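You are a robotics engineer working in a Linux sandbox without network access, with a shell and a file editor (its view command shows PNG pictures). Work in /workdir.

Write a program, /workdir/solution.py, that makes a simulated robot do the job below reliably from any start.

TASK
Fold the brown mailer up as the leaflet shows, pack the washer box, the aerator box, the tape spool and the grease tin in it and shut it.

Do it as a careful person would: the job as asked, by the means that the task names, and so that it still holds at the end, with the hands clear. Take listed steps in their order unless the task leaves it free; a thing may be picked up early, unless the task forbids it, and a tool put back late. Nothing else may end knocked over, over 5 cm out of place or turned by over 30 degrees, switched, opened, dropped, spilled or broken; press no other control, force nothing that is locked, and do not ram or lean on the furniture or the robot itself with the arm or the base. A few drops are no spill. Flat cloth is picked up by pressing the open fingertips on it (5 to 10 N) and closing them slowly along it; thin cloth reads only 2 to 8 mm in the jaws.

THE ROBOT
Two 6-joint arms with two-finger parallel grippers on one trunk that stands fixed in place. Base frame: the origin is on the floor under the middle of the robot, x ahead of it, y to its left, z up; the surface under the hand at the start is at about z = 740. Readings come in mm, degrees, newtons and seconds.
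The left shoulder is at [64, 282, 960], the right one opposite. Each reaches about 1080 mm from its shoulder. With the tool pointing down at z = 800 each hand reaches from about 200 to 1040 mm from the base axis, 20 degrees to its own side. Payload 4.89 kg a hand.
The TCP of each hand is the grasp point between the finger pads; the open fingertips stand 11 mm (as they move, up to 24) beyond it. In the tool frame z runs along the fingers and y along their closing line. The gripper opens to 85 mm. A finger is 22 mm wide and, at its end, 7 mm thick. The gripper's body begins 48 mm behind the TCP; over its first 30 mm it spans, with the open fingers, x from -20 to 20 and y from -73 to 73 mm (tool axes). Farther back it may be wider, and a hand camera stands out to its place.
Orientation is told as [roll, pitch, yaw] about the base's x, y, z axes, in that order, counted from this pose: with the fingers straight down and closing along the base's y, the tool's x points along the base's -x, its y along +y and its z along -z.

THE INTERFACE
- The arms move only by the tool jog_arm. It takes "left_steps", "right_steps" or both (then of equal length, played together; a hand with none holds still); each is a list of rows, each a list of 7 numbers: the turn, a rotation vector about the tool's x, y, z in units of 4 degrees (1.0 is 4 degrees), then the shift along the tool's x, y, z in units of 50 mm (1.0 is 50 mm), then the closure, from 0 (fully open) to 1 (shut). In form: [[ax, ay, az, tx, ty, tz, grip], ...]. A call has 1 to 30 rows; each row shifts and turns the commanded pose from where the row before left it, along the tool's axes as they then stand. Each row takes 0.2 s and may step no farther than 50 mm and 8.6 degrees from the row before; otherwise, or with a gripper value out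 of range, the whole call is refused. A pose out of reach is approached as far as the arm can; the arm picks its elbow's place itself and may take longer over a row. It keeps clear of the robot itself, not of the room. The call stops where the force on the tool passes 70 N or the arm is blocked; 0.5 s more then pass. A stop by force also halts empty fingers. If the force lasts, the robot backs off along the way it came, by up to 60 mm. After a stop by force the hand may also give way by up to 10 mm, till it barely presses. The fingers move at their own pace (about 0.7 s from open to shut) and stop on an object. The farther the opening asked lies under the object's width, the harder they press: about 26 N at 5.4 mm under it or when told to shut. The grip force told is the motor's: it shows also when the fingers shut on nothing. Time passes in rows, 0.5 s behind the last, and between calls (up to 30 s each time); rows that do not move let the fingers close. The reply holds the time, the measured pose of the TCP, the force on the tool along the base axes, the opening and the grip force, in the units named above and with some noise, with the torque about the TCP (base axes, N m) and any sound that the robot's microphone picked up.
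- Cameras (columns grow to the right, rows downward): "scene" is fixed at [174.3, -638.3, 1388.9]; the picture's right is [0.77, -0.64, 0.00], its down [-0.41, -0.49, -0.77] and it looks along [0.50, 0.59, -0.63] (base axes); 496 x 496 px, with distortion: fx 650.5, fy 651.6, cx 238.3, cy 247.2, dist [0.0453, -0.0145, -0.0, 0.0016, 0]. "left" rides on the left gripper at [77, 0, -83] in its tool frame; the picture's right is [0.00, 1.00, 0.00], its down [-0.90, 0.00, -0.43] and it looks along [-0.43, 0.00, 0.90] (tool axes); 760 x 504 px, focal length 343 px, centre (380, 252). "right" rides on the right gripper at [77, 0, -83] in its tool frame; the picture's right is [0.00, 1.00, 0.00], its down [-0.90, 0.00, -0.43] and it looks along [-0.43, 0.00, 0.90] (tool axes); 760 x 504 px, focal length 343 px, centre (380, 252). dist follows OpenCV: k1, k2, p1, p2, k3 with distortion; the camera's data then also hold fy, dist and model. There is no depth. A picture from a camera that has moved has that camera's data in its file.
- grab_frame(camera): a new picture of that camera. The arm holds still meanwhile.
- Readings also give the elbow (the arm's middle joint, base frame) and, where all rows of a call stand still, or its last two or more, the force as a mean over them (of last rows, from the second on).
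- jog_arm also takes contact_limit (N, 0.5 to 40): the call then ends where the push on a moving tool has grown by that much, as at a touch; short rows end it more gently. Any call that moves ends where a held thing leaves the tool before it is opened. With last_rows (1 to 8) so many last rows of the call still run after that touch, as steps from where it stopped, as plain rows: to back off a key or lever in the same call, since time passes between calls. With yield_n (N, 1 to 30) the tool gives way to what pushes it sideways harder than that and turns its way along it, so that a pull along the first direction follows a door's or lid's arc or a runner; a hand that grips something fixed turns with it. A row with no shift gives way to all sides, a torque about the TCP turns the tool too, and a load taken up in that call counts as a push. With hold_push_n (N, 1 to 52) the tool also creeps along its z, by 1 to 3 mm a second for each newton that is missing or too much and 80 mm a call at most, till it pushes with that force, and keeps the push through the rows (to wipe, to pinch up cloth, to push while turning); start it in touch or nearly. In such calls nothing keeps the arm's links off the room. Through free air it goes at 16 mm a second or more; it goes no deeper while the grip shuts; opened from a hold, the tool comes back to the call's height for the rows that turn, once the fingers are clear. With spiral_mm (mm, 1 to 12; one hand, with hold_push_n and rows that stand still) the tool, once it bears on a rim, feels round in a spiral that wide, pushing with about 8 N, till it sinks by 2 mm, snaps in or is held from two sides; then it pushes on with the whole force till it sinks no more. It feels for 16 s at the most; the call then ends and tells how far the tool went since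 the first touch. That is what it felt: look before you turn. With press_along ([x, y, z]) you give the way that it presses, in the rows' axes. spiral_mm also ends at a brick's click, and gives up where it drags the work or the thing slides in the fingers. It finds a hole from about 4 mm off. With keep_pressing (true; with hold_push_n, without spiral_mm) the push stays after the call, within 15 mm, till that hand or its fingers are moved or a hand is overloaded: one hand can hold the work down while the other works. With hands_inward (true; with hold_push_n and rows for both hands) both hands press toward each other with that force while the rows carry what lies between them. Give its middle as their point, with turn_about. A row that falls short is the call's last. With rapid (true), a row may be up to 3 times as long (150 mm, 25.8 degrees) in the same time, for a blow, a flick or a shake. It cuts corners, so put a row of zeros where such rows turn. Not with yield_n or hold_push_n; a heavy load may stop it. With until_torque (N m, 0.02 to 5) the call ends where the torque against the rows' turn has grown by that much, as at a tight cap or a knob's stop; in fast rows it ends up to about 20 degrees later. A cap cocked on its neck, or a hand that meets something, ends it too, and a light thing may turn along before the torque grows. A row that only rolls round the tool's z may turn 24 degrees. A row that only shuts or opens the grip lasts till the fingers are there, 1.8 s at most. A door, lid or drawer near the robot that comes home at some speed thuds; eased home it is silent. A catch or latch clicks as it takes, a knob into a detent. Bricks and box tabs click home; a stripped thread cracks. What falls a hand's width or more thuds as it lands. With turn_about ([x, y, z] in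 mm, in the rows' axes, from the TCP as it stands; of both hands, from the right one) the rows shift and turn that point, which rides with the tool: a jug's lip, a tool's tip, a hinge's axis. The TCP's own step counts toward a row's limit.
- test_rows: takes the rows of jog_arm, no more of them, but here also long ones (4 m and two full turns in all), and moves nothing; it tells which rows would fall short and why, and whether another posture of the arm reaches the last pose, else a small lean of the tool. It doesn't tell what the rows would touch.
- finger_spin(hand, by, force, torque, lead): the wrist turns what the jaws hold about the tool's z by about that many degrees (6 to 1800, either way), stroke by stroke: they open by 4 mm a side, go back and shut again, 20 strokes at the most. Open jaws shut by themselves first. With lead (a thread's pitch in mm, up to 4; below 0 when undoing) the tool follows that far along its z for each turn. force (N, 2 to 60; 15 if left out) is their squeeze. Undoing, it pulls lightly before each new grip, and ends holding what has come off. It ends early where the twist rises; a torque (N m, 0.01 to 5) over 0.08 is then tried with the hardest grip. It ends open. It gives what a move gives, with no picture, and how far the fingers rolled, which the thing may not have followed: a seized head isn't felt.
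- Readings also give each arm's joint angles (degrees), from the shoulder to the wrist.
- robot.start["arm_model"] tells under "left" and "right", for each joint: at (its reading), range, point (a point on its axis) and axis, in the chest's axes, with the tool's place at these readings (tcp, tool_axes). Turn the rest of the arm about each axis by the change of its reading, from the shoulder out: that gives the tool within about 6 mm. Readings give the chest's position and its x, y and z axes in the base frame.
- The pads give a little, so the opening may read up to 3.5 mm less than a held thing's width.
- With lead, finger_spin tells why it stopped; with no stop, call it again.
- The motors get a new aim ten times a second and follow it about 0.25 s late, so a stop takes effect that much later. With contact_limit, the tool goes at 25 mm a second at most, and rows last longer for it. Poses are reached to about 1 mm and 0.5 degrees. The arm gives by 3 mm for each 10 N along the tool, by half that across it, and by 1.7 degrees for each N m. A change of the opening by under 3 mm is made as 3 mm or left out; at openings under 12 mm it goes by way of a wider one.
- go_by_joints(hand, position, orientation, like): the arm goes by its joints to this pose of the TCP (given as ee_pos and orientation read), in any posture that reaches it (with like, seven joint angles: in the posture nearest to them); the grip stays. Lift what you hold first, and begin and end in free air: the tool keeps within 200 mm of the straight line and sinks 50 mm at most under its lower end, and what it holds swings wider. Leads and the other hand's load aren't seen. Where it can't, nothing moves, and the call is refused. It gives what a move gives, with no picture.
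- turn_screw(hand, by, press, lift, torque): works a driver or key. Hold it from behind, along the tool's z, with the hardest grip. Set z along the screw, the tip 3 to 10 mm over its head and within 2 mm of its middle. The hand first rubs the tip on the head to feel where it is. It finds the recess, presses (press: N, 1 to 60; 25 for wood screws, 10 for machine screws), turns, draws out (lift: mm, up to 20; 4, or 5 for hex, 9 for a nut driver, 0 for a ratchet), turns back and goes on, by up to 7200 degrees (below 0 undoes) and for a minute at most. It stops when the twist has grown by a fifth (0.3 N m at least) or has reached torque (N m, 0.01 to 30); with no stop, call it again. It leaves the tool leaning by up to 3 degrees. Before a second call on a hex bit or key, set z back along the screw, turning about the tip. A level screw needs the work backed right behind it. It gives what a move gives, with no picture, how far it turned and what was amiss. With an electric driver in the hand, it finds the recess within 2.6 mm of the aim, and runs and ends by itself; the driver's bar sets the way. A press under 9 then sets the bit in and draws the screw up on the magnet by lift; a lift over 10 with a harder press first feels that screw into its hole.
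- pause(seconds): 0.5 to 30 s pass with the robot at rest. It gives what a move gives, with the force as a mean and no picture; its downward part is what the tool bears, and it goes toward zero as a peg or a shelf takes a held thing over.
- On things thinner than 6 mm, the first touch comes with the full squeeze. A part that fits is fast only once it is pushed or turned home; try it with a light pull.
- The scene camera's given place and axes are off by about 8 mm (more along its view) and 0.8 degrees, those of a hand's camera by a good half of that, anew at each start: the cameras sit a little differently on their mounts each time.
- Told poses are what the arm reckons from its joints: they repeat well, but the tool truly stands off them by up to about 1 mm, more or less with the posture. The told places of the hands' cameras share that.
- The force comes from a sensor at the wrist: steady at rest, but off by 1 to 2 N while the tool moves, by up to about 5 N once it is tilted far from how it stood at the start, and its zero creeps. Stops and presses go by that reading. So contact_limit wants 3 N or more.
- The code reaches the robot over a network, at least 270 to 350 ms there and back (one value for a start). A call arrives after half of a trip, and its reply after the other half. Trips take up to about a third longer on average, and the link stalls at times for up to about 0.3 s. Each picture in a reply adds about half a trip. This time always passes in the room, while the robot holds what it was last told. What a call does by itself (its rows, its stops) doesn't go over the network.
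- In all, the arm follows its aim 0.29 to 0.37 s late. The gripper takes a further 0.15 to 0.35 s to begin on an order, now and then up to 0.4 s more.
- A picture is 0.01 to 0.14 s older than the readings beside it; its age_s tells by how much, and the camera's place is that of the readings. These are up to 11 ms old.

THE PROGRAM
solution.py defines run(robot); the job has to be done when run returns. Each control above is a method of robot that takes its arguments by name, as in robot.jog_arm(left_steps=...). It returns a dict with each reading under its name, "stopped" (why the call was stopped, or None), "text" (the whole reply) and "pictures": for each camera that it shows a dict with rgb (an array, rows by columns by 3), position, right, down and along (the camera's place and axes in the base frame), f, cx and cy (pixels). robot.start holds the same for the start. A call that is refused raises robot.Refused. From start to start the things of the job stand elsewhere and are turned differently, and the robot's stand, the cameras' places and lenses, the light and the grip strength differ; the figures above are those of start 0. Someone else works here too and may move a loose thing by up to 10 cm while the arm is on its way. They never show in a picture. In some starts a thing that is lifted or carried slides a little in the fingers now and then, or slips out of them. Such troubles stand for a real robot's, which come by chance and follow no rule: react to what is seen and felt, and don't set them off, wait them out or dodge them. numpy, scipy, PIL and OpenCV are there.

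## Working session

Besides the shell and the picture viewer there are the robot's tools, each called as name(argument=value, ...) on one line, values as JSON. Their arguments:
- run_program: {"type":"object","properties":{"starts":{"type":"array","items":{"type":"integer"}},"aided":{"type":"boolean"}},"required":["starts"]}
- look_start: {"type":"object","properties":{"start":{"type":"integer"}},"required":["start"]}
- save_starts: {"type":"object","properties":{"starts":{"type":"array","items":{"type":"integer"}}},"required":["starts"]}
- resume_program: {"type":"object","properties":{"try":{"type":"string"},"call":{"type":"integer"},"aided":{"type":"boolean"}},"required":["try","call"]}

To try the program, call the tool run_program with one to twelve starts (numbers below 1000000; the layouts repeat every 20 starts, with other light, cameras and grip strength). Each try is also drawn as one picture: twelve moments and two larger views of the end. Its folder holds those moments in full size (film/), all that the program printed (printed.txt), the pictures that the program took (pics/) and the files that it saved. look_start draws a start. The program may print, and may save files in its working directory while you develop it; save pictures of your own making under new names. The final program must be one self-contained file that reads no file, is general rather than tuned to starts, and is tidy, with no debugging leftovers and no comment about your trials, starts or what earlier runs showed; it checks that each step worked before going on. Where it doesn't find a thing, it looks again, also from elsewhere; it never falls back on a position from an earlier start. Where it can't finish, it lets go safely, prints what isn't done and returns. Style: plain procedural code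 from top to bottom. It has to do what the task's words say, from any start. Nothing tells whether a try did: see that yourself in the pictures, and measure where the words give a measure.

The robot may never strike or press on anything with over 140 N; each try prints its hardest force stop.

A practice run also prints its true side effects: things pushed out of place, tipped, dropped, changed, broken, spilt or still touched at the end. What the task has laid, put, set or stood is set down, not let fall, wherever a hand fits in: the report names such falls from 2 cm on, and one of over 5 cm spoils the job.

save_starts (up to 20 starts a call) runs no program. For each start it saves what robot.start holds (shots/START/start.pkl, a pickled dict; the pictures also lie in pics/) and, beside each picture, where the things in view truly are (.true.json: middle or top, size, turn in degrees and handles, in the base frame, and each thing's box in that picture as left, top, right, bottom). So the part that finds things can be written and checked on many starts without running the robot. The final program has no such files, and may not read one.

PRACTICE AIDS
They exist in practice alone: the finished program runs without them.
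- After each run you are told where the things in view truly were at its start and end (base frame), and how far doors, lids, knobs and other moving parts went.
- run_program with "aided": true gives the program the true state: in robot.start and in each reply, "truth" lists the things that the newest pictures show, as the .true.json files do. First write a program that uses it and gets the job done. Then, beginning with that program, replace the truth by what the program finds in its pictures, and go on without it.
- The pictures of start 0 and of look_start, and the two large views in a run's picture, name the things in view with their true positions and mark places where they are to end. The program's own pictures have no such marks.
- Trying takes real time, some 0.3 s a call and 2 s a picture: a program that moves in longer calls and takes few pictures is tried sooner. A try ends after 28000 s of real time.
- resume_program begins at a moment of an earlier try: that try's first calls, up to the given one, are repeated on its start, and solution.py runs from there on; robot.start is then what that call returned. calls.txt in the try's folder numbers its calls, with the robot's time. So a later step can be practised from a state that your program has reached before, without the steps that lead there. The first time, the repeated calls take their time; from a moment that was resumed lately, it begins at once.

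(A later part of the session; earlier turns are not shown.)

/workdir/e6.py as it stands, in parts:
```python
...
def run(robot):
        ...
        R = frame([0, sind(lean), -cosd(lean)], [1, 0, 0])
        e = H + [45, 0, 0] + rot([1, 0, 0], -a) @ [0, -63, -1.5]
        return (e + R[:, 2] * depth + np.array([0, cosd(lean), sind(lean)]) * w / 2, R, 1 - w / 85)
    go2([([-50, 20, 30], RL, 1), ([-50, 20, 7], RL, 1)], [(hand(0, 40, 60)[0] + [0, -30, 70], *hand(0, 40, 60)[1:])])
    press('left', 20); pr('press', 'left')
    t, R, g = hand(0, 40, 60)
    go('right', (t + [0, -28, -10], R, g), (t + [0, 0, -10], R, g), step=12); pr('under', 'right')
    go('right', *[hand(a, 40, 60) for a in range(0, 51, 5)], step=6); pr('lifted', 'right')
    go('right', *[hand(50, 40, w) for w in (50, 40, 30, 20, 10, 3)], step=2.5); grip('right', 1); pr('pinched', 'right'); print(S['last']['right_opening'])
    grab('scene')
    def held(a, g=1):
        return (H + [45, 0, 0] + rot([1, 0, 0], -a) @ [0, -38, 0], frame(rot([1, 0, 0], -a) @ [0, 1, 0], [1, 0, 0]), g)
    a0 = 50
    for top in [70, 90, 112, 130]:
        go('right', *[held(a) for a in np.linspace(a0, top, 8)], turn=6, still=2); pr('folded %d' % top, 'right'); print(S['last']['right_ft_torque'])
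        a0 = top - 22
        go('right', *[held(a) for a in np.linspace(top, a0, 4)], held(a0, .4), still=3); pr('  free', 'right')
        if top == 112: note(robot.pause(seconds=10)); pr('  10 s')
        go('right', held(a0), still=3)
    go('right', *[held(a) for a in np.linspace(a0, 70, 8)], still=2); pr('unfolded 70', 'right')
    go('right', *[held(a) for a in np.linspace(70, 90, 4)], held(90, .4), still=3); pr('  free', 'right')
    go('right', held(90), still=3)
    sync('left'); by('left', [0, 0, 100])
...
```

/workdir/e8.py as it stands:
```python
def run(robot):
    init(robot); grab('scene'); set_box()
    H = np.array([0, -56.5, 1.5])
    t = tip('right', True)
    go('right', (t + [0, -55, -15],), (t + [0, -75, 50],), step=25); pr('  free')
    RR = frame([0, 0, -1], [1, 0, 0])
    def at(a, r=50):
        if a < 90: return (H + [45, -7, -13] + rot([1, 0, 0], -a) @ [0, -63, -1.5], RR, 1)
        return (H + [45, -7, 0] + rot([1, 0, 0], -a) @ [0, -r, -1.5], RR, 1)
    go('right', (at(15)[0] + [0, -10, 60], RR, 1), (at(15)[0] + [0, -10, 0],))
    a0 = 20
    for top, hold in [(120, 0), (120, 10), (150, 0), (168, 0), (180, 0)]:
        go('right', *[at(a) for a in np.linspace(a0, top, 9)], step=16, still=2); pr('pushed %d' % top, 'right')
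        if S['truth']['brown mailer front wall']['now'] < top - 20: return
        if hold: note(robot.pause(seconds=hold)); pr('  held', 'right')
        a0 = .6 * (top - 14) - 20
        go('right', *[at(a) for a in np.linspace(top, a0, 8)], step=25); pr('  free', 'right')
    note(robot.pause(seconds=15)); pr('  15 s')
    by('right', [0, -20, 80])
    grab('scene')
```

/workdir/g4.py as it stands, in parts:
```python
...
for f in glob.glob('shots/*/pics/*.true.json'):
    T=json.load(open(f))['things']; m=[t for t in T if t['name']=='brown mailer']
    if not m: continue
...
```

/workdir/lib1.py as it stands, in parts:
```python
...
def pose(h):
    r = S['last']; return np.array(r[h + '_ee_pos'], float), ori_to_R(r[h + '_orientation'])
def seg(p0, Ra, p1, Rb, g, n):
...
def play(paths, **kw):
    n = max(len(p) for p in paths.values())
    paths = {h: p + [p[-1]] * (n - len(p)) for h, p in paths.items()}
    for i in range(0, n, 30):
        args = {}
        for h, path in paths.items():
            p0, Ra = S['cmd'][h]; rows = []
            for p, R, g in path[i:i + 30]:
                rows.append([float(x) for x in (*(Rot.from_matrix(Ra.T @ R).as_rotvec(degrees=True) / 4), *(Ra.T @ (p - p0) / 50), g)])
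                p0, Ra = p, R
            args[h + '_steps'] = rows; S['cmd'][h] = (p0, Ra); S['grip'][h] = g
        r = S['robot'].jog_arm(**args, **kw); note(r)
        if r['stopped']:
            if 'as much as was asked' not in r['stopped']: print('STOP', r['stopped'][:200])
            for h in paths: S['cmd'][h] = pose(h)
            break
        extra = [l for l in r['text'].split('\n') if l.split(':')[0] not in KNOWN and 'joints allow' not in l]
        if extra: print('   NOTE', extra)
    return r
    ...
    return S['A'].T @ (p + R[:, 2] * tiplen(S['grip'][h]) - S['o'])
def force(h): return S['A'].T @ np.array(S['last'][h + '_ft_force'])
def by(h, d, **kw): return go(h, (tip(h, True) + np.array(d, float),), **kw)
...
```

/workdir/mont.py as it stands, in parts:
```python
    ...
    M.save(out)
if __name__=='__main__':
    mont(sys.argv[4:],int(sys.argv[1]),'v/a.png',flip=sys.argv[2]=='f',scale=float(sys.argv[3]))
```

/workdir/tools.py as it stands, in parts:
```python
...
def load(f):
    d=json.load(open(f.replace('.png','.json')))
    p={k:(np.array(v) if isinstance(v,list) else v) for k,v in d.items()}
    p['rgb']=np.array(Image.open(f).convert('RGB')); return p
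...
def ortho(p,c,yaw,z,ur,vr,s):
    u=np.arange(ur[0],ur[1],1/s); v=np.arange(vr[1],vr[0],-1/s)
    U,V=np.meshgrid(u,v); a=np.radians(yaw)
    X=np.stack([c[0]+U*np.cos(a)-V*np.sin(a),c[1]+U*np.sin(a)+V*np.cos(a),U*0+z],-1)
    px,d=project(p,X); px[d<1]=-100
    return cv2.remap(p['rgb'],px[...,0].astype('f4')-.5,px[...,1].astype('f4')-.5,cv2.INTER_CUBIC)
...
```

View /workdir/v/a.png

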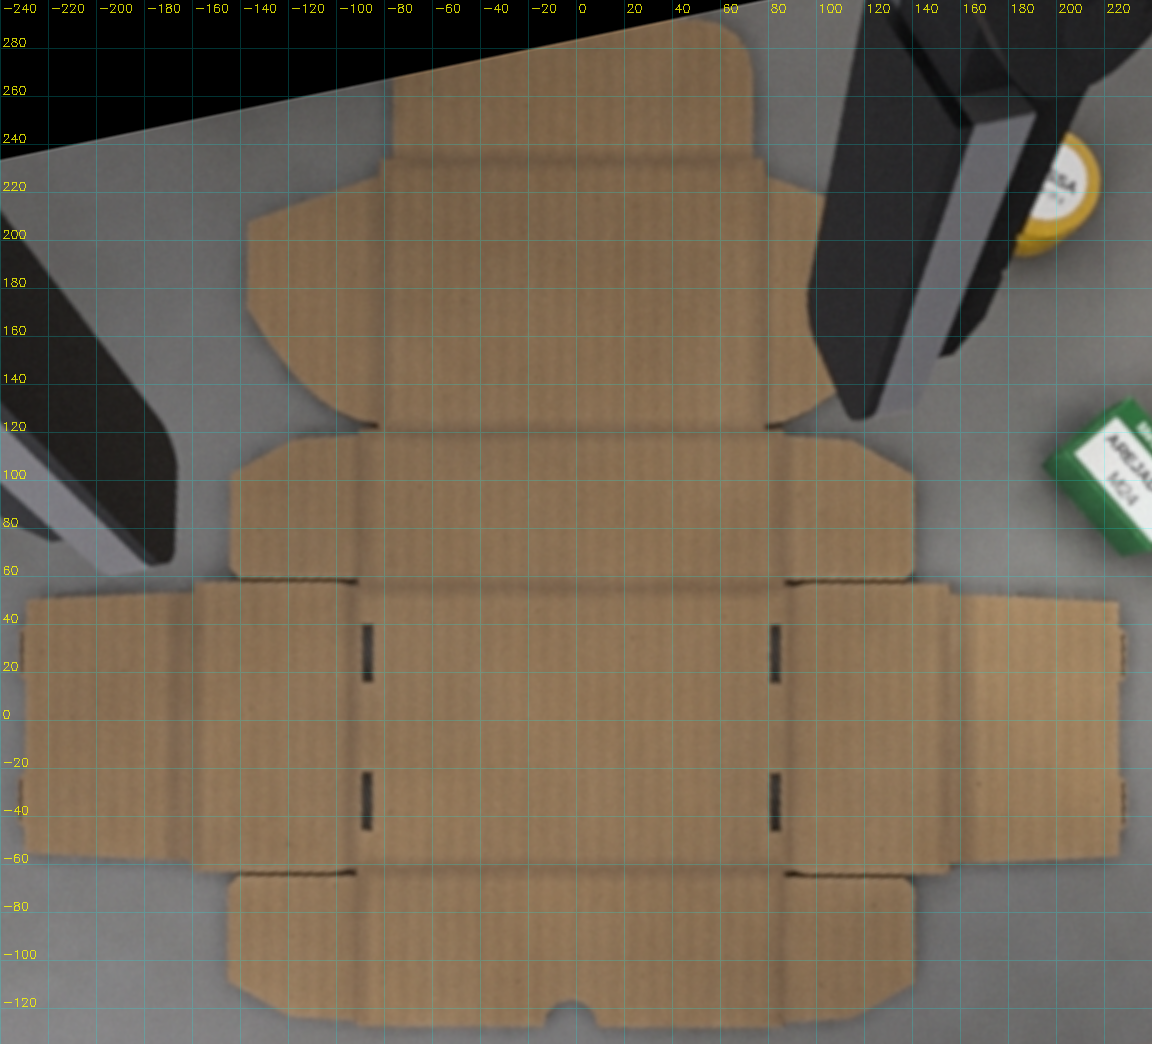

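```bash
cd /workdir && cat > sim.py <<'EOF'
"""Rough stand-in for the robot and the blank, to design paths with."""
import numpy as np, mujoco, cv2, pickle, sys
from scipy.spatial.transform import Rotation as Rot
R0 = np.diag([-1.0, 1.0, -1.0])
def mir(P): return [(-u, v) for u, v in P]
def flip(P): return [(u, -v) for u, v in P]
def rect(a, b, c, d): return [(a, c), (b, c), (b, d), (a, d)]
EAR = [(85, 60.3), (136, 60.3), (140, 64.5), (140, 103), (116, 117), (85, 118)]
WING = [(77, 123), (85, 125), (100, 133), (116, 149), (132.5, 171), (132.5, 206), (77, 224)]
TUCK = [(-73.5, 229), (73.5, 229), (73.5, 266), (67, 281), (52, 287), (-52, 287), (-67, 281), (-73.5, 266)]
# name: parent, outline, hinge point, axis, crease length
P = {'front wall': ('base', rect(-85, 85, -119.5, -56.5), (0, -56.5), (-1, 0, 0), 170),
     'back wall': ('base', rect(-85, 85, 56.5, 119.5), (0, 56.5), (1, 0, 0), 170),
     'lid': ('back wall', rect(-77, 77, 119.5, 229), (0, 119.5), (1, 0, 0), 154),
     'tuck flap': ('lid', TUCK, (0, 229), (1, 0, 0), 147)}
for side, s, m in (('right', 1, lambda p: p), ('left', -1, mir)):
    ax = (0, -s, 0)
    P[side + ' front ear'] = ('front wall', m(flip(EAR)), (85 * s, 0), ax, 58)
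    P[side + ' back ear'] = ('back wall', m(EAR), (85 * s, 0), ax, 58)
    P[side + ' lid wing'] = ('lid', m(WING), (77 * s, 0), ax, 101)
    P[side + ' outer wall'] = ('base', m(rect(88.3, 151.3, -59, 59)), (88.3 * s, 0), ax, 113)
    P[side + ' wall top'] = (side + ' outer wall', m(rect(151.3, 158, -55.3, 55.3)), (151.3 * s, 0), ax, 111)
    P[side + ' inner wall'] = (side + ' wall top', m([(158, -54.6), (219, -52), (219, 52), (158, 54.6)]), (158 * s, 0), ax, 111)
ITEMS = {'washer box': ('box', (29, 20, 9), (.1, .2, .7)), 'aerator box': ('box', (25, 17, 9), (.1, .6, .3)),
         'tape spool': ('cylinder', (25, 8.5), (.8, .1, .1)), 'grease tin': ('cylinder', (21, 8.5), (.9, .7, .1))}
def f(v, k=1e-3): return ' '.join('%.6f' % (x * k) for x in np.ravel(v))
def build(pose, xe, items, mu):
    A = ''; 
    def geom(n, poly):
        nonlocal A
        A += '<mesh name="%s" vertex="%s"/>' % (n, f([(u, v, z) for u, v in poly for z in (-1.5, 1.5)]))
        return '<geom name="%s" type="mesh" mesh="%s" density="170" rgba=".72 .55 .36 1" friction="%f" contype="1" conaffinity="7" priority="1"/>' % (n, n, mu[0])
    def body(n):
        par, poly, h, ax, L = P[n]
        return '<body name="%s"><joint name="%s" pos="%s" axis="%s" stiffness="1" damping="%f" armature="2e-5" range="-100 %d"/>%s%s</body>' % (
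            n, n, f((*h, 0)), f(ax, 1), L * 2e-5, 110 if 'top' in n or 'inner' in n else 178, geom(n, poly), ''.join(body(c) for c in P if P[c][0] == n))
    B = '<body name="base" pos="%s" euler="0 0 %f"><freejoint/>%s%s</body>' % (f((pose[0], pose[1], 741.5)), pose[2], geom('base', rect(-88.3, 88.3, -56.5, 56.5)), ''.join(body(c) for c in P if P[c][0] == 'base'))
    for n, (x, y, a) in items.items():
        t, sz, c = ITEMS[n]
        B += '<body name="%s" pos="%s" euler="0 0 %f"><freejoint/><geom name="%s" type="%s" size="%s" mass=".035" rgba="%s 1" friction=".5" condim="4" contype="1" conaffinity="7"/></body>' % (n, f((x, y, 740 + sz[-1])), a, n, t, f(sz), f(c, 1))
    G = ''; E = ''; ACT = ''
    A += '<mesh name="fol" vertex="%s"/>' % f([(x * w, y, z) for x in (-1, 1) for w, y, z in ((7.5, 7, -7), (7.5, 13.5, -12), (7.5, 3, -37), (13.5, 2, -44), (13.5, 8, -51), (13.5, 27, -57), (13.5, 31.5, -51), (13.5, 27, -45), (7.5, 14, -36))])
    A += '<mesh name="pad" vertex="%s"/>' % f([(x * w, y, z) for x in (-1, 1) for y in (0, 7) for w, z in ((11, -38), (11, -3), (10, -1), (8, 0))])
    for k, h in enumerate(('left', 'right')):
        ct = 'contype="%d" conaffinity="%d" priority="2" friction="%f 0.003" condim="4"' % (2 << k, 1 | (4 >> k), mu[1])
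        g = lambda n, t: '<geom name="%s:%s" %s %s mass="0" rgba=".25 .25 %s 1"/>' % (h[0].upper(), n, t, ct, '.42' if k else '.25')
        F = ''
        for s in (1, -1):
            F += '<body name="%s f%d" euler="0 0 %d"><inertial pos="0 0 0" mass=".1" diaginertia="1e-4 1e-4 1e-4"/><joint name="%s y%d" type="slide" axis="0 1 0" damping="60" armature="1"/><joint name="%s z%d" type="slide" axis="0 0 1" stiffness="1e5" damping="600" armature="1"/><joint name="%s flex%d" type="slide" axis="0 1 0" stiffness="9000" damping="60" armature=".2"/>%s%s</body>' % (
                h, s, 0 if s > 0 else 180, h, s, h, s, h, s, g('pad%d' % s, 'type="mesh" mesh="pad"'), g('follower%d' % s, 'type="mesh" mesh="fol"'))
            F += g('coupler%d' % s, 'type="box" size=".0075 .006 .028" pos="0 0 -.08"') + g('link%d' % s, 'type="box" size=".0195 .006 .033" pos="0 0 -.08"') + g('driver%d' % s, 'type="box" size=".0135 .007 .021" pos="0 0 -.08"')
            ACT += '<position name="%s a%d" joint="%s y%d" kp="20000" forcerange="-26 26"/>' % (h, s, h, s)
        E += '<joint joint1="%s y1" joint2="%s y-1" solref=".005 1" solimp=".99 .999 .001"/>' % (h, h)
        G += '<body name="%s" gravcomp="1"><inertial pos="0 0 0" mass="1" diaginertia=".004 .004 .004"/>%s<joint name="%s r" type="ball" stiffness="34" damping="1.7"/>%s</body>' % (
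            h, ''.join('<joint name="%s %d" type="slide" axis="%s" stiffness="3000" damping="150"/>' % (h, i, f(np.eye(3)[i], 1)) for i in range(3)), h,
            F + g('palm', 'type="box" size=".02 .03 .012" pos="0 0 -.073"') + g('body', 'type="cylinder" size=".038 .035" pos="0 0 -.117"') + g('wrist', 'type="cylinder" size=".042 .07" pos="0 0 -.22"')
            + g('camera', 'type="box" size=".019 .02 .017" pos=".084 0 -.098"') + g('stalk', 'type="box" size=".025 .008 .008" pos=".055 0 -.115"') + g('box', 'type="box" size=".011 .017 .019" pos="-.044 0 -.101"'))
    return '''<mujoco><compiler angle="degree"/><option timestep=".002" integrator="implicitfast" cone="elliptic" impratio="3"><flag multiccd="enable"/></option>
<default><geom solref=".005 1" solimp=".95 .99 .001"/></default><asset>%s</asset><worldbody>
<geom name="table" type="box" size=".4 .7 .02" pos="%f 0 .72" rgba=".6 .6 .6 1" friction=".45" contype="1" conaffinity="7"/>
<geom name="leaflet" type="box" size=".003 .2 .15" pos="%f .05 .885" euler="0 15 0" rgba=".95 .95 .9 1" contype="1" conaffinity="7"/>%s%s</worldbody><equality>%s</equality><actuator>%s</actuator></mujoco>''' % (A, xe / 1e3 + .4, xe / 1e3 + .52, B, G, E, ACT)
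def tiplen(w): return float(np.interp(w, [0, 10, 21, 43, 64, 75, 85], [23.7, 24.0, 23.9, 21.9, 17.9, 14.6, 10.7]))
class Refused(Exception): pass
class Robot:
    Refused = Refused
    def __init__(s, pose=(405, 0, -90), xe=365, items={}, mu=(.46, .58), spring=1.0):
        s.m = m = mujoco.MjModel.from_xml_string(build(pose, xe, items, mu)); s.d = d = mujoco.MjData(m)
        s.items = list(items); s.spring = spring; s.xe = xe
        s.cmd = {'left': [np.array([600., 300, 1030]), R0.copy(), 85.], 'right': [np.array([560., -250, 1030]), R0.copy(), 85.]}
        s.w = {'left': 85., 'right': 85.}
        s.names = list(P); s.qi = np.array([m.joint(n).qposadr[0] for n in P]); s.ji = np.array([m.joint(n).id for n in P])
        s.L = np.array([P[n][4] for n in P]) * 1e-3; s.peak = np.zeros(len(P)); s.rest = np.zeros(len(P)); s.locked = set(); s.touch = {}; s.film = []; s.sounds = []
        s.aim(); d.qpos[:] = np.where([any(m.joint(j).name.startswith(h + ' ') and m.jnt_qposadr[j] <= i < m.jnt_qposadr[j] + (4 if m.jnt_type[j] == 1 else 1) and m.joint(j).name not in P for h in s.cmd for j in range(m.njnt)) for i in range(m.nq)], m.qpos_spring, d.qpos)
        for h in s.cmd:
            for k in (1, -1): d.joint('%s y%d' % (h, k)).qpos = .0425
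        s.wait(.3); s.start = s.reply()
    def aim(s):
        m, d = s.m, s.d
        for h, (p, R, w) in s.cmd.items():
            a = m.joint(h + ' 0').qposadr[0]; m.qpos_spring[a:a + 3] = p / 1e3; m.qpos_spring[a + 3:a + 7] = np.roll(Rot.from_matrix(R).as_quat(), 1)
            s.w[h] += np.clip(w - s.w[h], -2.4, 2.4)
            y = max(float(d.qpos[a + 7]) * 1e3, 0) if d.time else 42.5; tz = tiplen(2 * y)
            ang = np.radians(40) - (np.radians(40) - np.arcsin((y + 7.5 - 13.2) / 57.5))
            for k in (1, -1):
                d.actuator('%s a%d' % (h, k)).ctrl = (s.w[h] - (3 if s.w[h] < .5 else 0)) / 2e3
                m.qpos_spring[m.joint('%s z%d' % (h, k)).qposadr[0]] = tz / 1e3
                q = np.radians(40) - ang; dr = np.array([30.6 + 31.5 * np.cos(q) + 4.1 * np.sin(q), -83.8 + 31.5 * np.sin(q) - 4.1 * np.cos(q)])
                for n, a0, a1 in (('coupler', dr, (y + 25.5, tz - 51)), ('link', (13.2, -77.8), (y + 7.5, tz - 44.5)), ('driver', (30.6, -83.8), dr)):
                    g = m.geom('%s:%s%d' % (h[0].upper(), n, k)); c = (np.array(a0) + a1) / 2e3; e = np.array(a1) - a0; t = -np.arctan2(k * e[0], e[1])
                    g.pos[:] = (0, k * c[0], c[1]); g.quat[:] = (np.cos(t / 2), np.sin(t / 2), 0, 0); m.geom_sameframe[g.id] = 0
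        q = np.degrees(d.qpos[s.qi]); s.peak = np.maximum(s.peak, np.abs(q))
        D = np.maximum(14, 8.4 + .41 * s.peak) * s.spring; e = q - s.rest
        s.rest += np.sign(e) * (np.maximum(np.abs(e) - D, 0) + np.maximum(np.abs(e) - .7 * D, 0) * .02 / 14)
        m.jnt_stiffness[s.ji] = 1.2 * s.L * (1 - .3 * np.minimum(s.peak, 150) / 120) / np.radians(D); m.qpos_spring[s.qi] = np.radians(s.rest)
        for side in ('left', 'right'):
            ii = [s.names.index(side + n) for n in (' outer wall', ' wall top', ' inner wall')]
            if side not in s.locked:
                b = d.body(side + ' inner wall'); e = b.xpos + b.xmat.reshape(3, 3) @ [.219 if side == 'right' else -.219, 0, 0]
                e = d.body('base').xmat.reshape(3, 3).T @ (e - d.body('base').xpos) * 1e3
                if abs(e[0]) > 79 and abs(e[0]) < 86 and e[2] < 5 and q[ii].sum() > 240: s.locked.add(side); s.sounds.append('click')
            if side in s.locked:
                m.jnt_stiffness[s.ji[ii]] = 30; m.qpos_spring[s.qi[ii]] = np.pi / 2; m.dof_damping[m.jnt_dofadr[s.ji[ii]]] = .3
    def tick(s):
        s.aim(); mujoco.mj_step(s.m, s.d, 10); F = np.zeros(6)
        for i, c in enumerate(s.d.contact):
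            a, b = s.m.geom(c.geom1).name, s.m.geom(c.geom2).name
            if ':' in a or ':' in b or 'leaflet' in (a, b):
                if {a, b} == {'leaflet', 'table'}: continue
                mujoco.mj_contactForce(s.m, s.d, i, F)
                k = tuple(sorted((a, b))); s.touch[k] = max(s.touch.get(k, 0), F[0])
    def wait(s, t):
        for _ in range(int(t / .02)): s.tick()
    def force(s, h):
        return (s.d.body(h).xpos * 1e3 - s.cmd[h][0]) * 3
    def truth(s):
        d = s.d; b = d.body('base'); R = b.xmat.reshape(3, 3)
        T = [dict(name='brown mailer', centre=list(b.xpos * 1e3), yaw=np.degrees(np.arctan2(R[1, 0], R[0, 0])), tilt=np.degrees(np.arccos(min(1, R[2, 2]))))]
        T += [dict(name='brown mailer ' + n, now=float(np.degrees(d.qpos[i]))) for n, i in zip(s.names, s.qi)]
        for n in s.items:
            R = d.body(n).xmat.reshape(3, 3); T.append(dict(name=n, centre=list(d.body(n).xpos * 1e3), yaw=np.degrees(np.arctan2(R[1, 0], R[0, 0])), tilt=np.degrees(np.arccos(min(1, R[2, 2])))))
        return T
    def reply(s, stopped=None):
        r = dict(time=s.d.time, stopped=stopped, text='', truth=s.truth(), pictures={c: None for c in ('scene', 'left', 'right')})
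        if s.sounds: r['text'] = 'sound: click'; s.sounds = []
        for h in s.cmd:
            b = s.d.body(h); r[h + '_ee_pos'] = list(b.xpos * 1e3); r[h + '_orientation'] = list(Rot.from_matrix(b.xmat.reshape(3, 3) @ R0.T).as_euler('xyz', degrees=True))
            r[h + '_ft_force'] = r[h + '_mean force'] = list(s.force(h)); r[h + '_opening'] = float(s.d.joint(h + ' y1').qpos[0] * 2e3); r[h + '_ft_torque'] = [0, 0, 0]; r[h + '_joint angles'] = [0] * 6
            r[h + '_finger_force'] = abs(float(s.d.actuator(h + ' a1').force[0]))
        return r
    def jog_arm(s, left_steps=None, right_steps=None, contact_limit=None, **kw):
        rows = {h: r for h, r in (('left', left_steps), ('right', right_steps)) if r}
        F0 = {h: s.force(h) for h in rows}; stop = None
        for i in range(max(map(len, rows.values()))):
            st = {h: list(s.cmd[h]) for h in rows}; n = 10
            for h, r in rows.items():
                if np.linalg.norm(r[i][3:6]) > 1.0001 or np.linalg.norm(r[i][:3]) > 2.1501 and np.linalg.norm(r[i][:2]) > 1e-6: raise Refused('row too long')
                if contact_limit: n = max(n, int(np.linalg.norm(r[i][3:6]) * 50 / 25 / .02))
                if not np.any(np.abs(r[i][:6]) > 1e-9) and abs(85 * (1 - r[i][6]) - s.w[h]) > 1: n = 50
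            for k in range(n):
                for h, r in rows.items():
                    p, R, w = st[h]; t = (k + 1) / n; r = np.array(r[i])
                    s.cmd[h] = [p + R @ r[3:6] * 50 * t, R @ Rot.from_rotvec(r[:3] * 4 * t, degrees=True).as_matrix(), 85 * (1 - r[6])]
                s.tick()
                for h in rows:
                    if np.linalg.norm(s.force(h)) > 110: stop = 'force'
                    if contact_limit and np.linalg.norm(s.force(h) - F0[h]) > contact_limit + 4: stop = 'as much as was asked'
                if stop: break
            if stop:
                for h in rows: s.cmd[h][0] = s.d.body(h).xpos * 1e3
                break
        s.wait(.5); r = s.reply(stop); s.wait(.4); return r
    def pause(s, seconds): s.wait(seconds); return s.reply()
    def grab_frame(s, camera): s.wait(.3); return s.reply()
    def save(s, fn, extra=None):
        pickle.dump((s.d.time, s.d.qpos.copy(), s.d.qvel.copy(), s.cmd, s.w, s.peak, s.rest, s.locked, extra), open(fn, 'wb'))
    def restore(s, fn):
        s.d.time, s.d.qpos[:], s.d.qvel[:], s.cmd, s.w, s.peak, s.rest, s.locked, extra = pickle.load(open(fn, 'rb'))
        s.wait(.1); s.start = s.reply(); s.touch = {}; return extra
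    def contacts(s):
        t = ', '.join('%s-%s %.0f' % (a, ''.join(w[0] for w in b.split()).upper() if ' ' in b else b, v) for (a, b), v in sorted(s.touch.items()) if v > .05); s.touch = {}; return t
    def view(s, az=-30, el=25, dist=700, at=(0, 20, 70), size=(300, 260), fov=520, label=''):
        m, d = s.m, s.d; mujoco.mj_forward(m, d)
        c = np.array([s.xe + 40 + at[1], -at[0], 740 + at[2]]); a, e = np.radians([az, el])
        z = np.array([np.cos(a) * np.cos(e), -np.sin(a) * np.cos(e), -np.sin(e)]); x = np.cross(z, [0, 0, 1]); x /= np.linalg.norm(x); y = np.cross(z, x)
        U, V = np.meshgrid((np.arange(size[0]) - size[0] / 2) / fov, (np.arange(size[1]) - size[1] / 2) / fov)
        D = z + U[..., None] * x + V[..., None] * y; D /= np.linalg.norm(D, axis=2, keepdims=True); n = U.size
        gid = np.zeros(n, np.int32); t = np.zeros(n); N = np.zeros(n * 3)
        mujoco.mj_multiRay(m, d, (c - z * dist) / 1e3, D.ravel(), None, 1, -1, gid, t, N, n, 10.)
        sh = .55 + .45 * np.abs(N.reshape(-1, 3) @ [-.45, .25, .85]); im = (m.geom_rgba[gid, :3] * sh[:, None] * 255); im[gid < 0] = 230
        im = im.reshape(size[1], size[0], 3).astype('u1'); g = gid.reshape(size[1], size[0])
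        ed = (g != np.roll(g, 1, 0)) | (g != np.roll(g, 1, 1)); im[ed] = im[ed] // 2
        cv2.putText(im, label, (3, 12), 0, .42, (200, 0, 0)); return im
    def shot(s, label='', **kw): s.film.append(s.view(label=label, **kw))
    def show(s, cols=5, fn='v/a.png'):
        F = s.film + [s.film[0] * 0] * (-len(s.film) % cols)
        cv2.imwrite(fn, np.vstack([np.hstack(F[i:i + cols]) for i in range(0, len(F), cols)])[..., ::-1])
if __name__ == '__main__':
    import time; t = time.time(); r = Robot(items={'washer box': (500, 300, 20)})
    r.cmd['left'][0] = np.array([420., 60, 800]); r.cmd['right'] = [np.array([420., -160, 800]), R0, 0]; r.wait(5); print(time.time() - t, r.contacts(), r.reply())
    r.shot(); r.shot(az=-90, el=5); r.show(2); print(time.time() - t)
EOF
python3 sim.py 2>&1 | cut -c1-600
```

```text
0.9829397201538086  {'time': 5.299999999999638, 'stopped': None, 'text': '', 'truth': [{'name': 'brown mailer', 'centre': [np.float64(404.99930272940526), np.float64(0.00018859442345658264), np.float64(741.5568448966451)], 'yaw': np.float64(-90.0000181374071), 'tilt': np.float64(0.0831859434583659)}, {'name': 'brown mailer front wall', 'now': -0.17897323338685805}, {'name': 'brown mailer back wall', 'now': -0.16828278367985117}, {'name': 'brown mailer lid', 'now': 0.061289286520596814}, {'name': 'brown mailer tuck flap', 'now': 0.022955139311476483}, {'name': 'brown mailer right front ear', 'n
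1.1238172054290771
```

View /workdir/v/a.png

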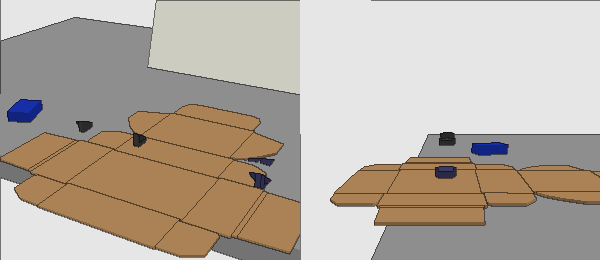

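```bash
cd /workdir && python3 - <<'EOF'
s=open('sim.py').read()
a=s.index("        U, V = np.meshgrid((np.arange(size[0])"); b=s.index("        ed = (g != np.roll")
s=s[:a]+'''        from scipy.spatial import ConvexHull
        if not hasattr(s, 'hulls'):
            s.hulls = []
            for i in range(m.ngeom):
                t, z3 = m.geom_type[i], m.geom_size[i]
                if t == 7: k = m.geom_dataid[i]; V = m.mesh_vert[m.mesh_vertadr[k]:m.mesh_vertadr[k] + m.mesh_vertnum[k]].astype(float)
                elif t == 6: V = np.array([(i, j, k) for i in (-1, 1) for j in (-1, 1) for k in (-1, 1)]) * z3
                else: V = np.array([(z3[0] * np.cos(q), z3[0] * np.sin(q), k * z3[1]) for q in np.arange(14) / 14 * 2 * np.pi for k in (-1, 1)])
                s.hulls.append((V, np.unique(np.round(ConvexHull(V).equations, 6), axis=0)))
        U, V = np.meshgrid((np.arange(size[0]) - size[0] / 2) / fov, (np.arange(size[1]) - size[1] / 2) / fov)
        D = z + U[..., None] * x + V[..., None] * y; eye = (c - z * dist) / 1e3
        Z = np.full(U.shape, 9.); g = np.full(U.shape, -1); im = np.full((*U.shape, 3), 230, 'u1')
        for i, (Vx, E) in enumerate(s.hulls):
            if any(k in m.geom(i).name for k in hide): continue
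            R = d.geom_xmat[i].reshape(3, 3); W = Vx @ R.T + d.geom_xpos[i] - eye; dz = W @ z
            if dz.min() > .01:
                u = W @ x / dz * fov + size[0] / 2; v = W @ y / dz * fov + size[1] / 2
                sl = np.s_[max(0, int(v.min())):max(0, int(v.max()) + 2), max(0, int(u.min())):max(0, int(u.max()) + 2)]
            else: sl = np.s_[:, :]
            if not Z[sl].size: continue
            N = E[:, :3] @ R.T; off = E[:, 3] + N @ (eye - d.geom_xpos[i]); den = D[sl] @ N.T; t = -off / np.where(den == 0, 1e-12, den)
            tin = np.where(den < 0, t, -9); k = tin.argmax(-1); t0 = tin.max(-1); ok = (t0 < np.where(den >= 0, t, 9).min(-1)) & (t0 > 0) & (t0 < Z[sl])
            Z[sl][ok] = t0[ok]; g[sl][ok] = i; im[sl][ok] = m.geom_rgba[i, :3] * 255 * (.6 + .4 * np.abs(N[k[ok]] @ [-.45, .25, .85]))[:, None]
'''+s[b:]
s=s.replace("fov=520, label='')","fov=520, label='', hide=('leaflet',))").replace('<flag multiccd="enable"/>','<flag multiccd="enable" midphase="disable"/>').replace('rgba=".25 .25 %s 1"','rgba=".4 .45 %s 1"').replace("'.42' if k else '.25'","'.75' if k else '.45'")
open('sim.py','w').write(s)
EOF
python3 sim.py 2>&1 | cut -c1-100
```

```text
0.7869682312011719  {'time': 5.299999999999638, 'stopped': None, 'text': '', 'truth': [{'name': 'bro
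0.9247872829437256
```

View /workdir/v/a.png

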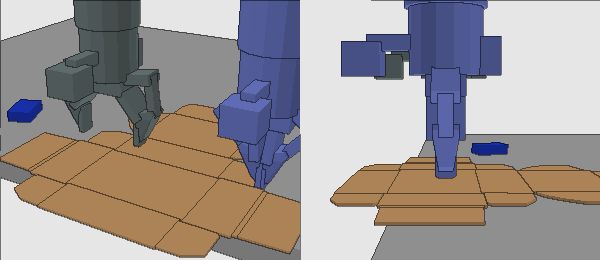

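```bash
cd /workdir && python3 - <<'EOF'
import pickle,numpy as np
for k in (0,12,14):
    s=pickle.load(open('shots/%d/start.pkl'%k,'rb'))
    if k==0:
        for h in('left','right'):
            print(h); m=s['arm_model'][h]
            for kk,v in m.items():
                if kk=='joints':
                    for j in v: print('  ',j)
                else: print(' ',kk,v)
    print(s['chest position'],s['chest axes'],s['left_ee_pos'],s['right_ee_pos'],s['left_joint angles'],s['right_joint angles'])
for k in range(20):
    s=pickle.load(open('shots/%d/start.pkl'%k,'rb')); print(k,s['chest position'],s['left_ee_pos'],s['left_orientation'],s['right_ee_pos'],s['right_orientation'])
EOF
```

```text
left
  at [-1.61, 15.3, 0.0, 88.14, 103.38, 90.02, -1.65]
  range [[-170.0, 170.0], [-95.0, 112.0], [0.0, 0.0], [2.0, 164.0], [-66.0, 273.0], [-170.0, 170.0], [-175.0, 175.0]]
  point [[60.0, 420.0, 0.0], [63.9, 282.1, 0.0], [63.9, 282.1, 0.0], [172.3, 416.2, 409.9], [553.4, 426.9, 318.8], [557.0, 299.9, 318.8], [656.8, 302.8, 218.7]]
  axis [[0.0, 0.0, -1.0], [-0.0281, 0.9996, 0.0], [0.0, 0.0, 0.0], [-0.0281, 0.9996, 0.0], [0.0281, -0.9996, 0.0], [0.9996, 0.0281, -0.0011], [0.0011, -0.0003, 1.0]]
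  slides [False, False, False, False, False, False, False]
  tcp [656.7, 302.8, 76.7]
  tool_axes [[-1.0, 0.0006, 0.0011], [0.0006, 1.0, 0.0003], [-0.0011, 0.0003, -1.0]]
right
  at [14.36, 7.74, 0.0, 101.21, 109.01, 89.96, 14.44]
  range [[-170.0, 170.0], [-95.0, 112.0], [0.0, 0.0], [2.0, 164.0], [-66.0, 273.0], [-170.0, 170.0], [-175.0, 175.0]]
  point [[60.0, -420.0, 0.0], [25.8, -286.3, 0.0], [25.8, -286.3, 0.0], [113.7, -399.0, 421.1], [472.9, -307.0, 293.8], [441.4, -184.0, 293.8], [538.4, -159.1, 193.9]]
  axis [[0.0, 0.0, 1.0], [-0.2481, 0.9687, 0.0], [0.0, 0.0, 0.0], [-0.2481, 0.9687, 0.0], [0.2481, -0.9687, 0.0], [-0.9687, -0.2481, -0.0011], [0.0009, 0.001, -1.0]]
  slides [False, False, False, False, False, False, False]
  tcp [538.5, -159.0, 51.9]
  tool_axes [[-1.0, 0.0014, -0.0009], [0.0014, 1.0, 0.001], [0.0009, 0.001, -1.0]]
[0.1, -0.2, 959.8] [[1.0, 0.0, 0.0], [0.0, 1.0, 0.0], [0.0, 0.0, 1.0]] [656.7, 302.7, 1036.4] [538.4, -158.8, 1011.9] [-1.6, 15.3, 0.0, 88.1, 103.4, 90.0, -1.6] [14.4, 7.7, 0.0, 101.2, 109.0, 90.0, 14.4]
[-0.1, -0.1, 960.1] [[1.0, 0.0, 0.0], [0.0, 1.0, 0.0], [0.0, 0.0, 1.0]] [547.7, 308.2, 988.9] [549.6, -110.0, 1032.8] [-2.6, 2.9, 0.0, 110.1, 113.0, 90.0, -2.7] [19.0, 11.6, 0.0, 93.4, 105.0, 90.0, 19.0]
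[-0.1, 0.1, 960.1] [[1.0, 0.0, 0.0], [0.0, 1.0, 0.0], [0.0, 0.0, 1.0]] [667.7, 385.1, 1067.6] [529.5, -184.3, 1060.1] [-9.4, 14.5, 0.0, 84.5, 99.1, 90.0, -9.5] [11.9, 3.3, 0.0, 98.8, 102.1, 90.0, 11.9]
0 [0.1, -0.2, 959.8] [656.7, 302.7, 1036.4] [0.0, 0.1, 0.0] [538.4, -158.8, 1011.9] [0.1, 0.0, -0.1]
1 [0.0, 0.0, 960.2] [543.8, 137.1, 1005.0] [0.0, 0.0, 0.0] [617.0, -241.2, 1068.5] [0.0, 0.0, 0.0]
2 [0.1, -0.0, 960.1] [641.4, 362.9, 1050.8] [0.0, 0.0, 0.0] [575.7, -152.2, 1000.2] [0.1, 0.1, 0.1]
3 [-0.2, -0.0, 959.9] [641.7, 283.8, 1023.0] [0.0, 0.0, 0.0] [657.3, -269.0, 1080.3] [-0.3, -0.1, 0.2]
4 [-0.2, -0.0, 960.3] [525.1, 364.8, 1039.2] [0.0, 0.0, 0.0] [557.9, -56.7, 1023.3] [0.0, 0.0, 0.0]
5 [-0.2, -0.0, 959.9] [675.2, 360.5, 1004.4] [0.0, 0.0, 0.1] [654.8, -176.5, 1004.3] [0.0, 0.0, 0.0]
6 [-0.1, 0.0, 960.0] [555.1, 287.1, 1036.7] [0.0, 0.0, 0.0] [562.8, -235.0, 1000.3] [0.1, 0.0, 0.1]
7 [-0.0, 0.1, 960.1] [592.4, 525.1, 1020.0] [0.1, 0.0, 0.0] [551.1, -99.6, 983.3] [0.0, 0.0, 0.0]
8 [0.1, 0.0, 960.0] [565.6, 318.7, 998.6] [-0.1, 0.0, 0.0] [642.5, -275.3, 1077.2] [0.0, 0.0, 0.0]
9 [-0.1, 0.2, 959.9] [659.1, 267.1, 975.5] [0.0, 0.0, 0.0] [674.8, -377.3, 973.5] [0.0, -0.1, 0.0]
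10 [0.1, 0.1, 960.0] [661.4, 334.5, 1034.7] [0.0, 0.0, 0.0] [532.4, -175.3, 1078.5] [0.0, 0.0, 0.0]
11 [0.1, -0.1, 960.0] [536.6, 162.8, 1048.0] [0.0, 0.0, 0.1] [627.7, -374.6, 1079.4] [-0.1, 0.0, 0.0]
12 [-0.1, -0.1, 960.1] [547.7, 308.2, 988.9] [0.0, 0.0, -0.1] [549.6, -110.0, 1032.8] [0.0, 0.0, 0.0]
13 [0.1, 0.1, 960.0] [670.9, 169.2, 1008.2] [0.0, 0.0, 0.0] [630.3, -344.7, 1050.1] [0.0, 0.0, 0.1]
14 [-0.1, 0.1, 960.1] [667.7, 385.1, 1067.6] [0.0, 0.0, 0.0] [529.5, -184.3, 1060.1] [0.0, 0.0, 0.0]
15 [-0.1, -0.1, 960.2] [576.3, 245.0, 1012.5] [0.0, -0.1, 0.0] [618.2, -244.0, 1043.4] [0.0, 0.0, 0.0]
16 [0.1, 0.1, 959.8] [523.0, 345.5, 1060.9] [0.0, 0.0, 0.0] [590.1, -151.5, 1067.7] [0.0, 0.0, -0.1]
17 [-0.1, 0.2, 959.9] [583.8, 143.5, 1012.8] [0.0, 0.0, 0.0] [579.1, -353.0, 975.2] [0.0, 0.0, 0.1]
18 [0.1, -0.0, 959.7] [612.2, 306.6, 974.8] [0.0, 0.0, 0.0] [652.0, -353.4, 995.4] [0.0, 0.0, 0.0]
19 [-0.1, -0.1, 960.0] [660.0, 394.9, 1011.1] [0.0, 0.0, 0.0] [615.3, -150.7, 1020.5] [0.0, 0.0, 0.0]
```

```bash
cd /workdir && cat > arm.py <<'EOF'
import numpy as np, pickle
from scipy.spatial.transform import Rotation as Rot
M = pickle.load(open('/workdir/shots/0/start.pkl', 'rb'))['arm_model']; J = [0, 1, 3, 4, 5, 6]
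def rv(a, t):
    K = np.array([[0, -a[2], a[1]], [a[2], 0, -a[0]], [-a[1], a[0], 0]]); return np.eye(3) + np.sin(t) * K + (1 - np.cos(t)) * K @ K
def fk(h, q):
    m = M[h]; R = np.eye(3); t = np.array([0, 0, 960.]); pts = []; ax = []
    for k, j in enumerate(J):
        p = np.array(m['point'][j]); a = np.array(m['axis'][j]); a = a / np.linalg.norm(a)
        pts.append(R @ p + t); ax.append(R @ a); Q = rv(a, np.radians(q[k] - m['at'][j])); t = t + R @ (p - Q @ p); R = R @ Q
    return R @ m['tcp'] + t, R @ np.array(m['tool_axes']).T, np.array(pts), np.array(ax)
def ik(h, q, p, R):
    q = np.array(q, float)
    for _ in range(12):
        p0, R0, pts, ax = fk(h, q); e = np.r_[p - p0, 300 * Rot.from_matrix(R @ R0.T).as_rotvec()]
        if np.abs(e).max() < .5: break
        Jm = np.vstack([np.cross(ax, p0 - pts).T, 300 * ax.T]); dq = np.linalg.solve(Jm.T @ Jm + 25 * np.eye(6), Jm.T @ e)
        q += np.degrees(dq * min(1, .3 / np.abs(dq).max()))
    return q, np.abs(e).max()
def caps(h, q):
    p, R, P, A = fk(h, q); w = p - R[:, 2] * 242; n = A[1] * np.sign(A[1] @ (P[1] - P[0]))
    e = P[2] + n * ((P[1] - P[2]) @ n)
    return [(P[1], e, 58), (e, P[2], 58), (P[2], P[3], 42), (P[3] - n * 45, P[4], 42), (P[4] + (P[4] - w) * .45, w, 42), (w - R[:, 2] * 45, p - R[:, 2] * 90, 42)]
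def gap(a, b):
    t = np.linspace(0, 1, 12)[:, None]
    return min(np.linalg.norm((p + (q - p) * t)[:, None] - (r + (s - r) * t)[None], axis=2).min() - x - y for p, q, x in a for r, s, y in b)
class Track:
    def __init__(s): s.q = {h: np.array(M[h]['at'])[J] for h in M}; s.clear()
    def clear(s): s.log = {h: [] for h in M}; s.gap = 1e9; s.low = {h: 1e9 for h in M}; s.near = {h: 1e9 for h in M}; s.err = 0
    def step(s, cmd):
        C = {}
        for h in M:
            s.q[h], e = ik(h, s.q[h], cmd[h][0], cmd[h][1]); s.err = max(s.err, e); s.log[h].append(s.q[h]); C[h] = caps(h, s.q[h])
            s.low[h] = min(s.low[h], min(min(p[2], q[2]) - r for p, q, r in C[h][2:5]) - 740)
            s.near[h] = min(s.near[h], min(min(p[0], q[0]) - r for p, q, r in C[h][3:]))
        s.gap = min(s.gap, gap(C['left'], C['right']))
    def report(s):
        o = 'gap %.0f err %.0f' % (s.gap, s.err)
        for h in M:
            L = np.array(s.log[h])
            if len(L) > 1: o += ' | %s elbow<%.0f J4 %.0f..%.0f J5 %.0f..%.0f J6 %.0f..%.0f step %.0f low %.0f x>%.0f' % (h[0], L[:, 2].max(), L[:, 3].min(), L[:, 3].max(), L[:, 4].min(), L[:, 4].max(), L[:, 5].min(), L[:, 5].max(), np.abs(np.diff(L, axis=0)).max(), s.low[h], s.near[h])
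        s.clear(); return o
EOF
python3 - <<'EOF'
s=open('/workdir/sim.py').read()
s=s.replace("import numpy as np, mujoco, cv2, pickle, sys","import numpy as np, mujoco, cv2, pickle, sys, arm")
s=s.replace("s.items = list(items);","s.arms = arm.Track(); s.items = list(items);")
s=s.replace("            if stop:\n                for h in rows: s.cmd","            s.arms.step(s.cmd)\n            if stop:\n                for h in rows: s.cmd")
s=s.replace("s.rest, s.locked, extra), open","s.rest, s.locked, s.arms.q, extra), open").replace("s.rest, s.locked, extra = pickle","s.rest, s.locked, s.arms.q, extra = pickle")
s=s.replace("        s.wait(.3); s.start = s.reply()","        s.wait(.3); s.start = s.reply(); s.arms.step(s.cmd); s.arms.clear()")
open('/workdir/sim.py','w').write(s)
EOF
cd /workdir; cat > g6.py <<'EOF'
from tools import *
ims=[]
for k in range(20):
    p=load('shots/%d/pics/000_scene.png'%k)
    im=ortho(p,[0,0],-90,740,(-600,600),(200,600),.31)
    for x in range(200,600,50):
        y=int((600-x)*.31); cv2.line(im,(0,y),(12,y),(0,255,255),1); cv2.line(im,(180,y),(186,y),(0,255,255),1); cv2.putText(im,str(x),(14,y+3),0,.3,(255,255,0))
    cv2.putText(im,str(k),(340,14),0,.5,(255,0,0)); ims.append(im[:124,:372])
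Image.fromarray(np.vstack([np.hstack(ims[i:i+4]) for i in range(0,20,4)])).save('v/a.png')
EOF
python3 g6.py
```

```text
(no output)
```

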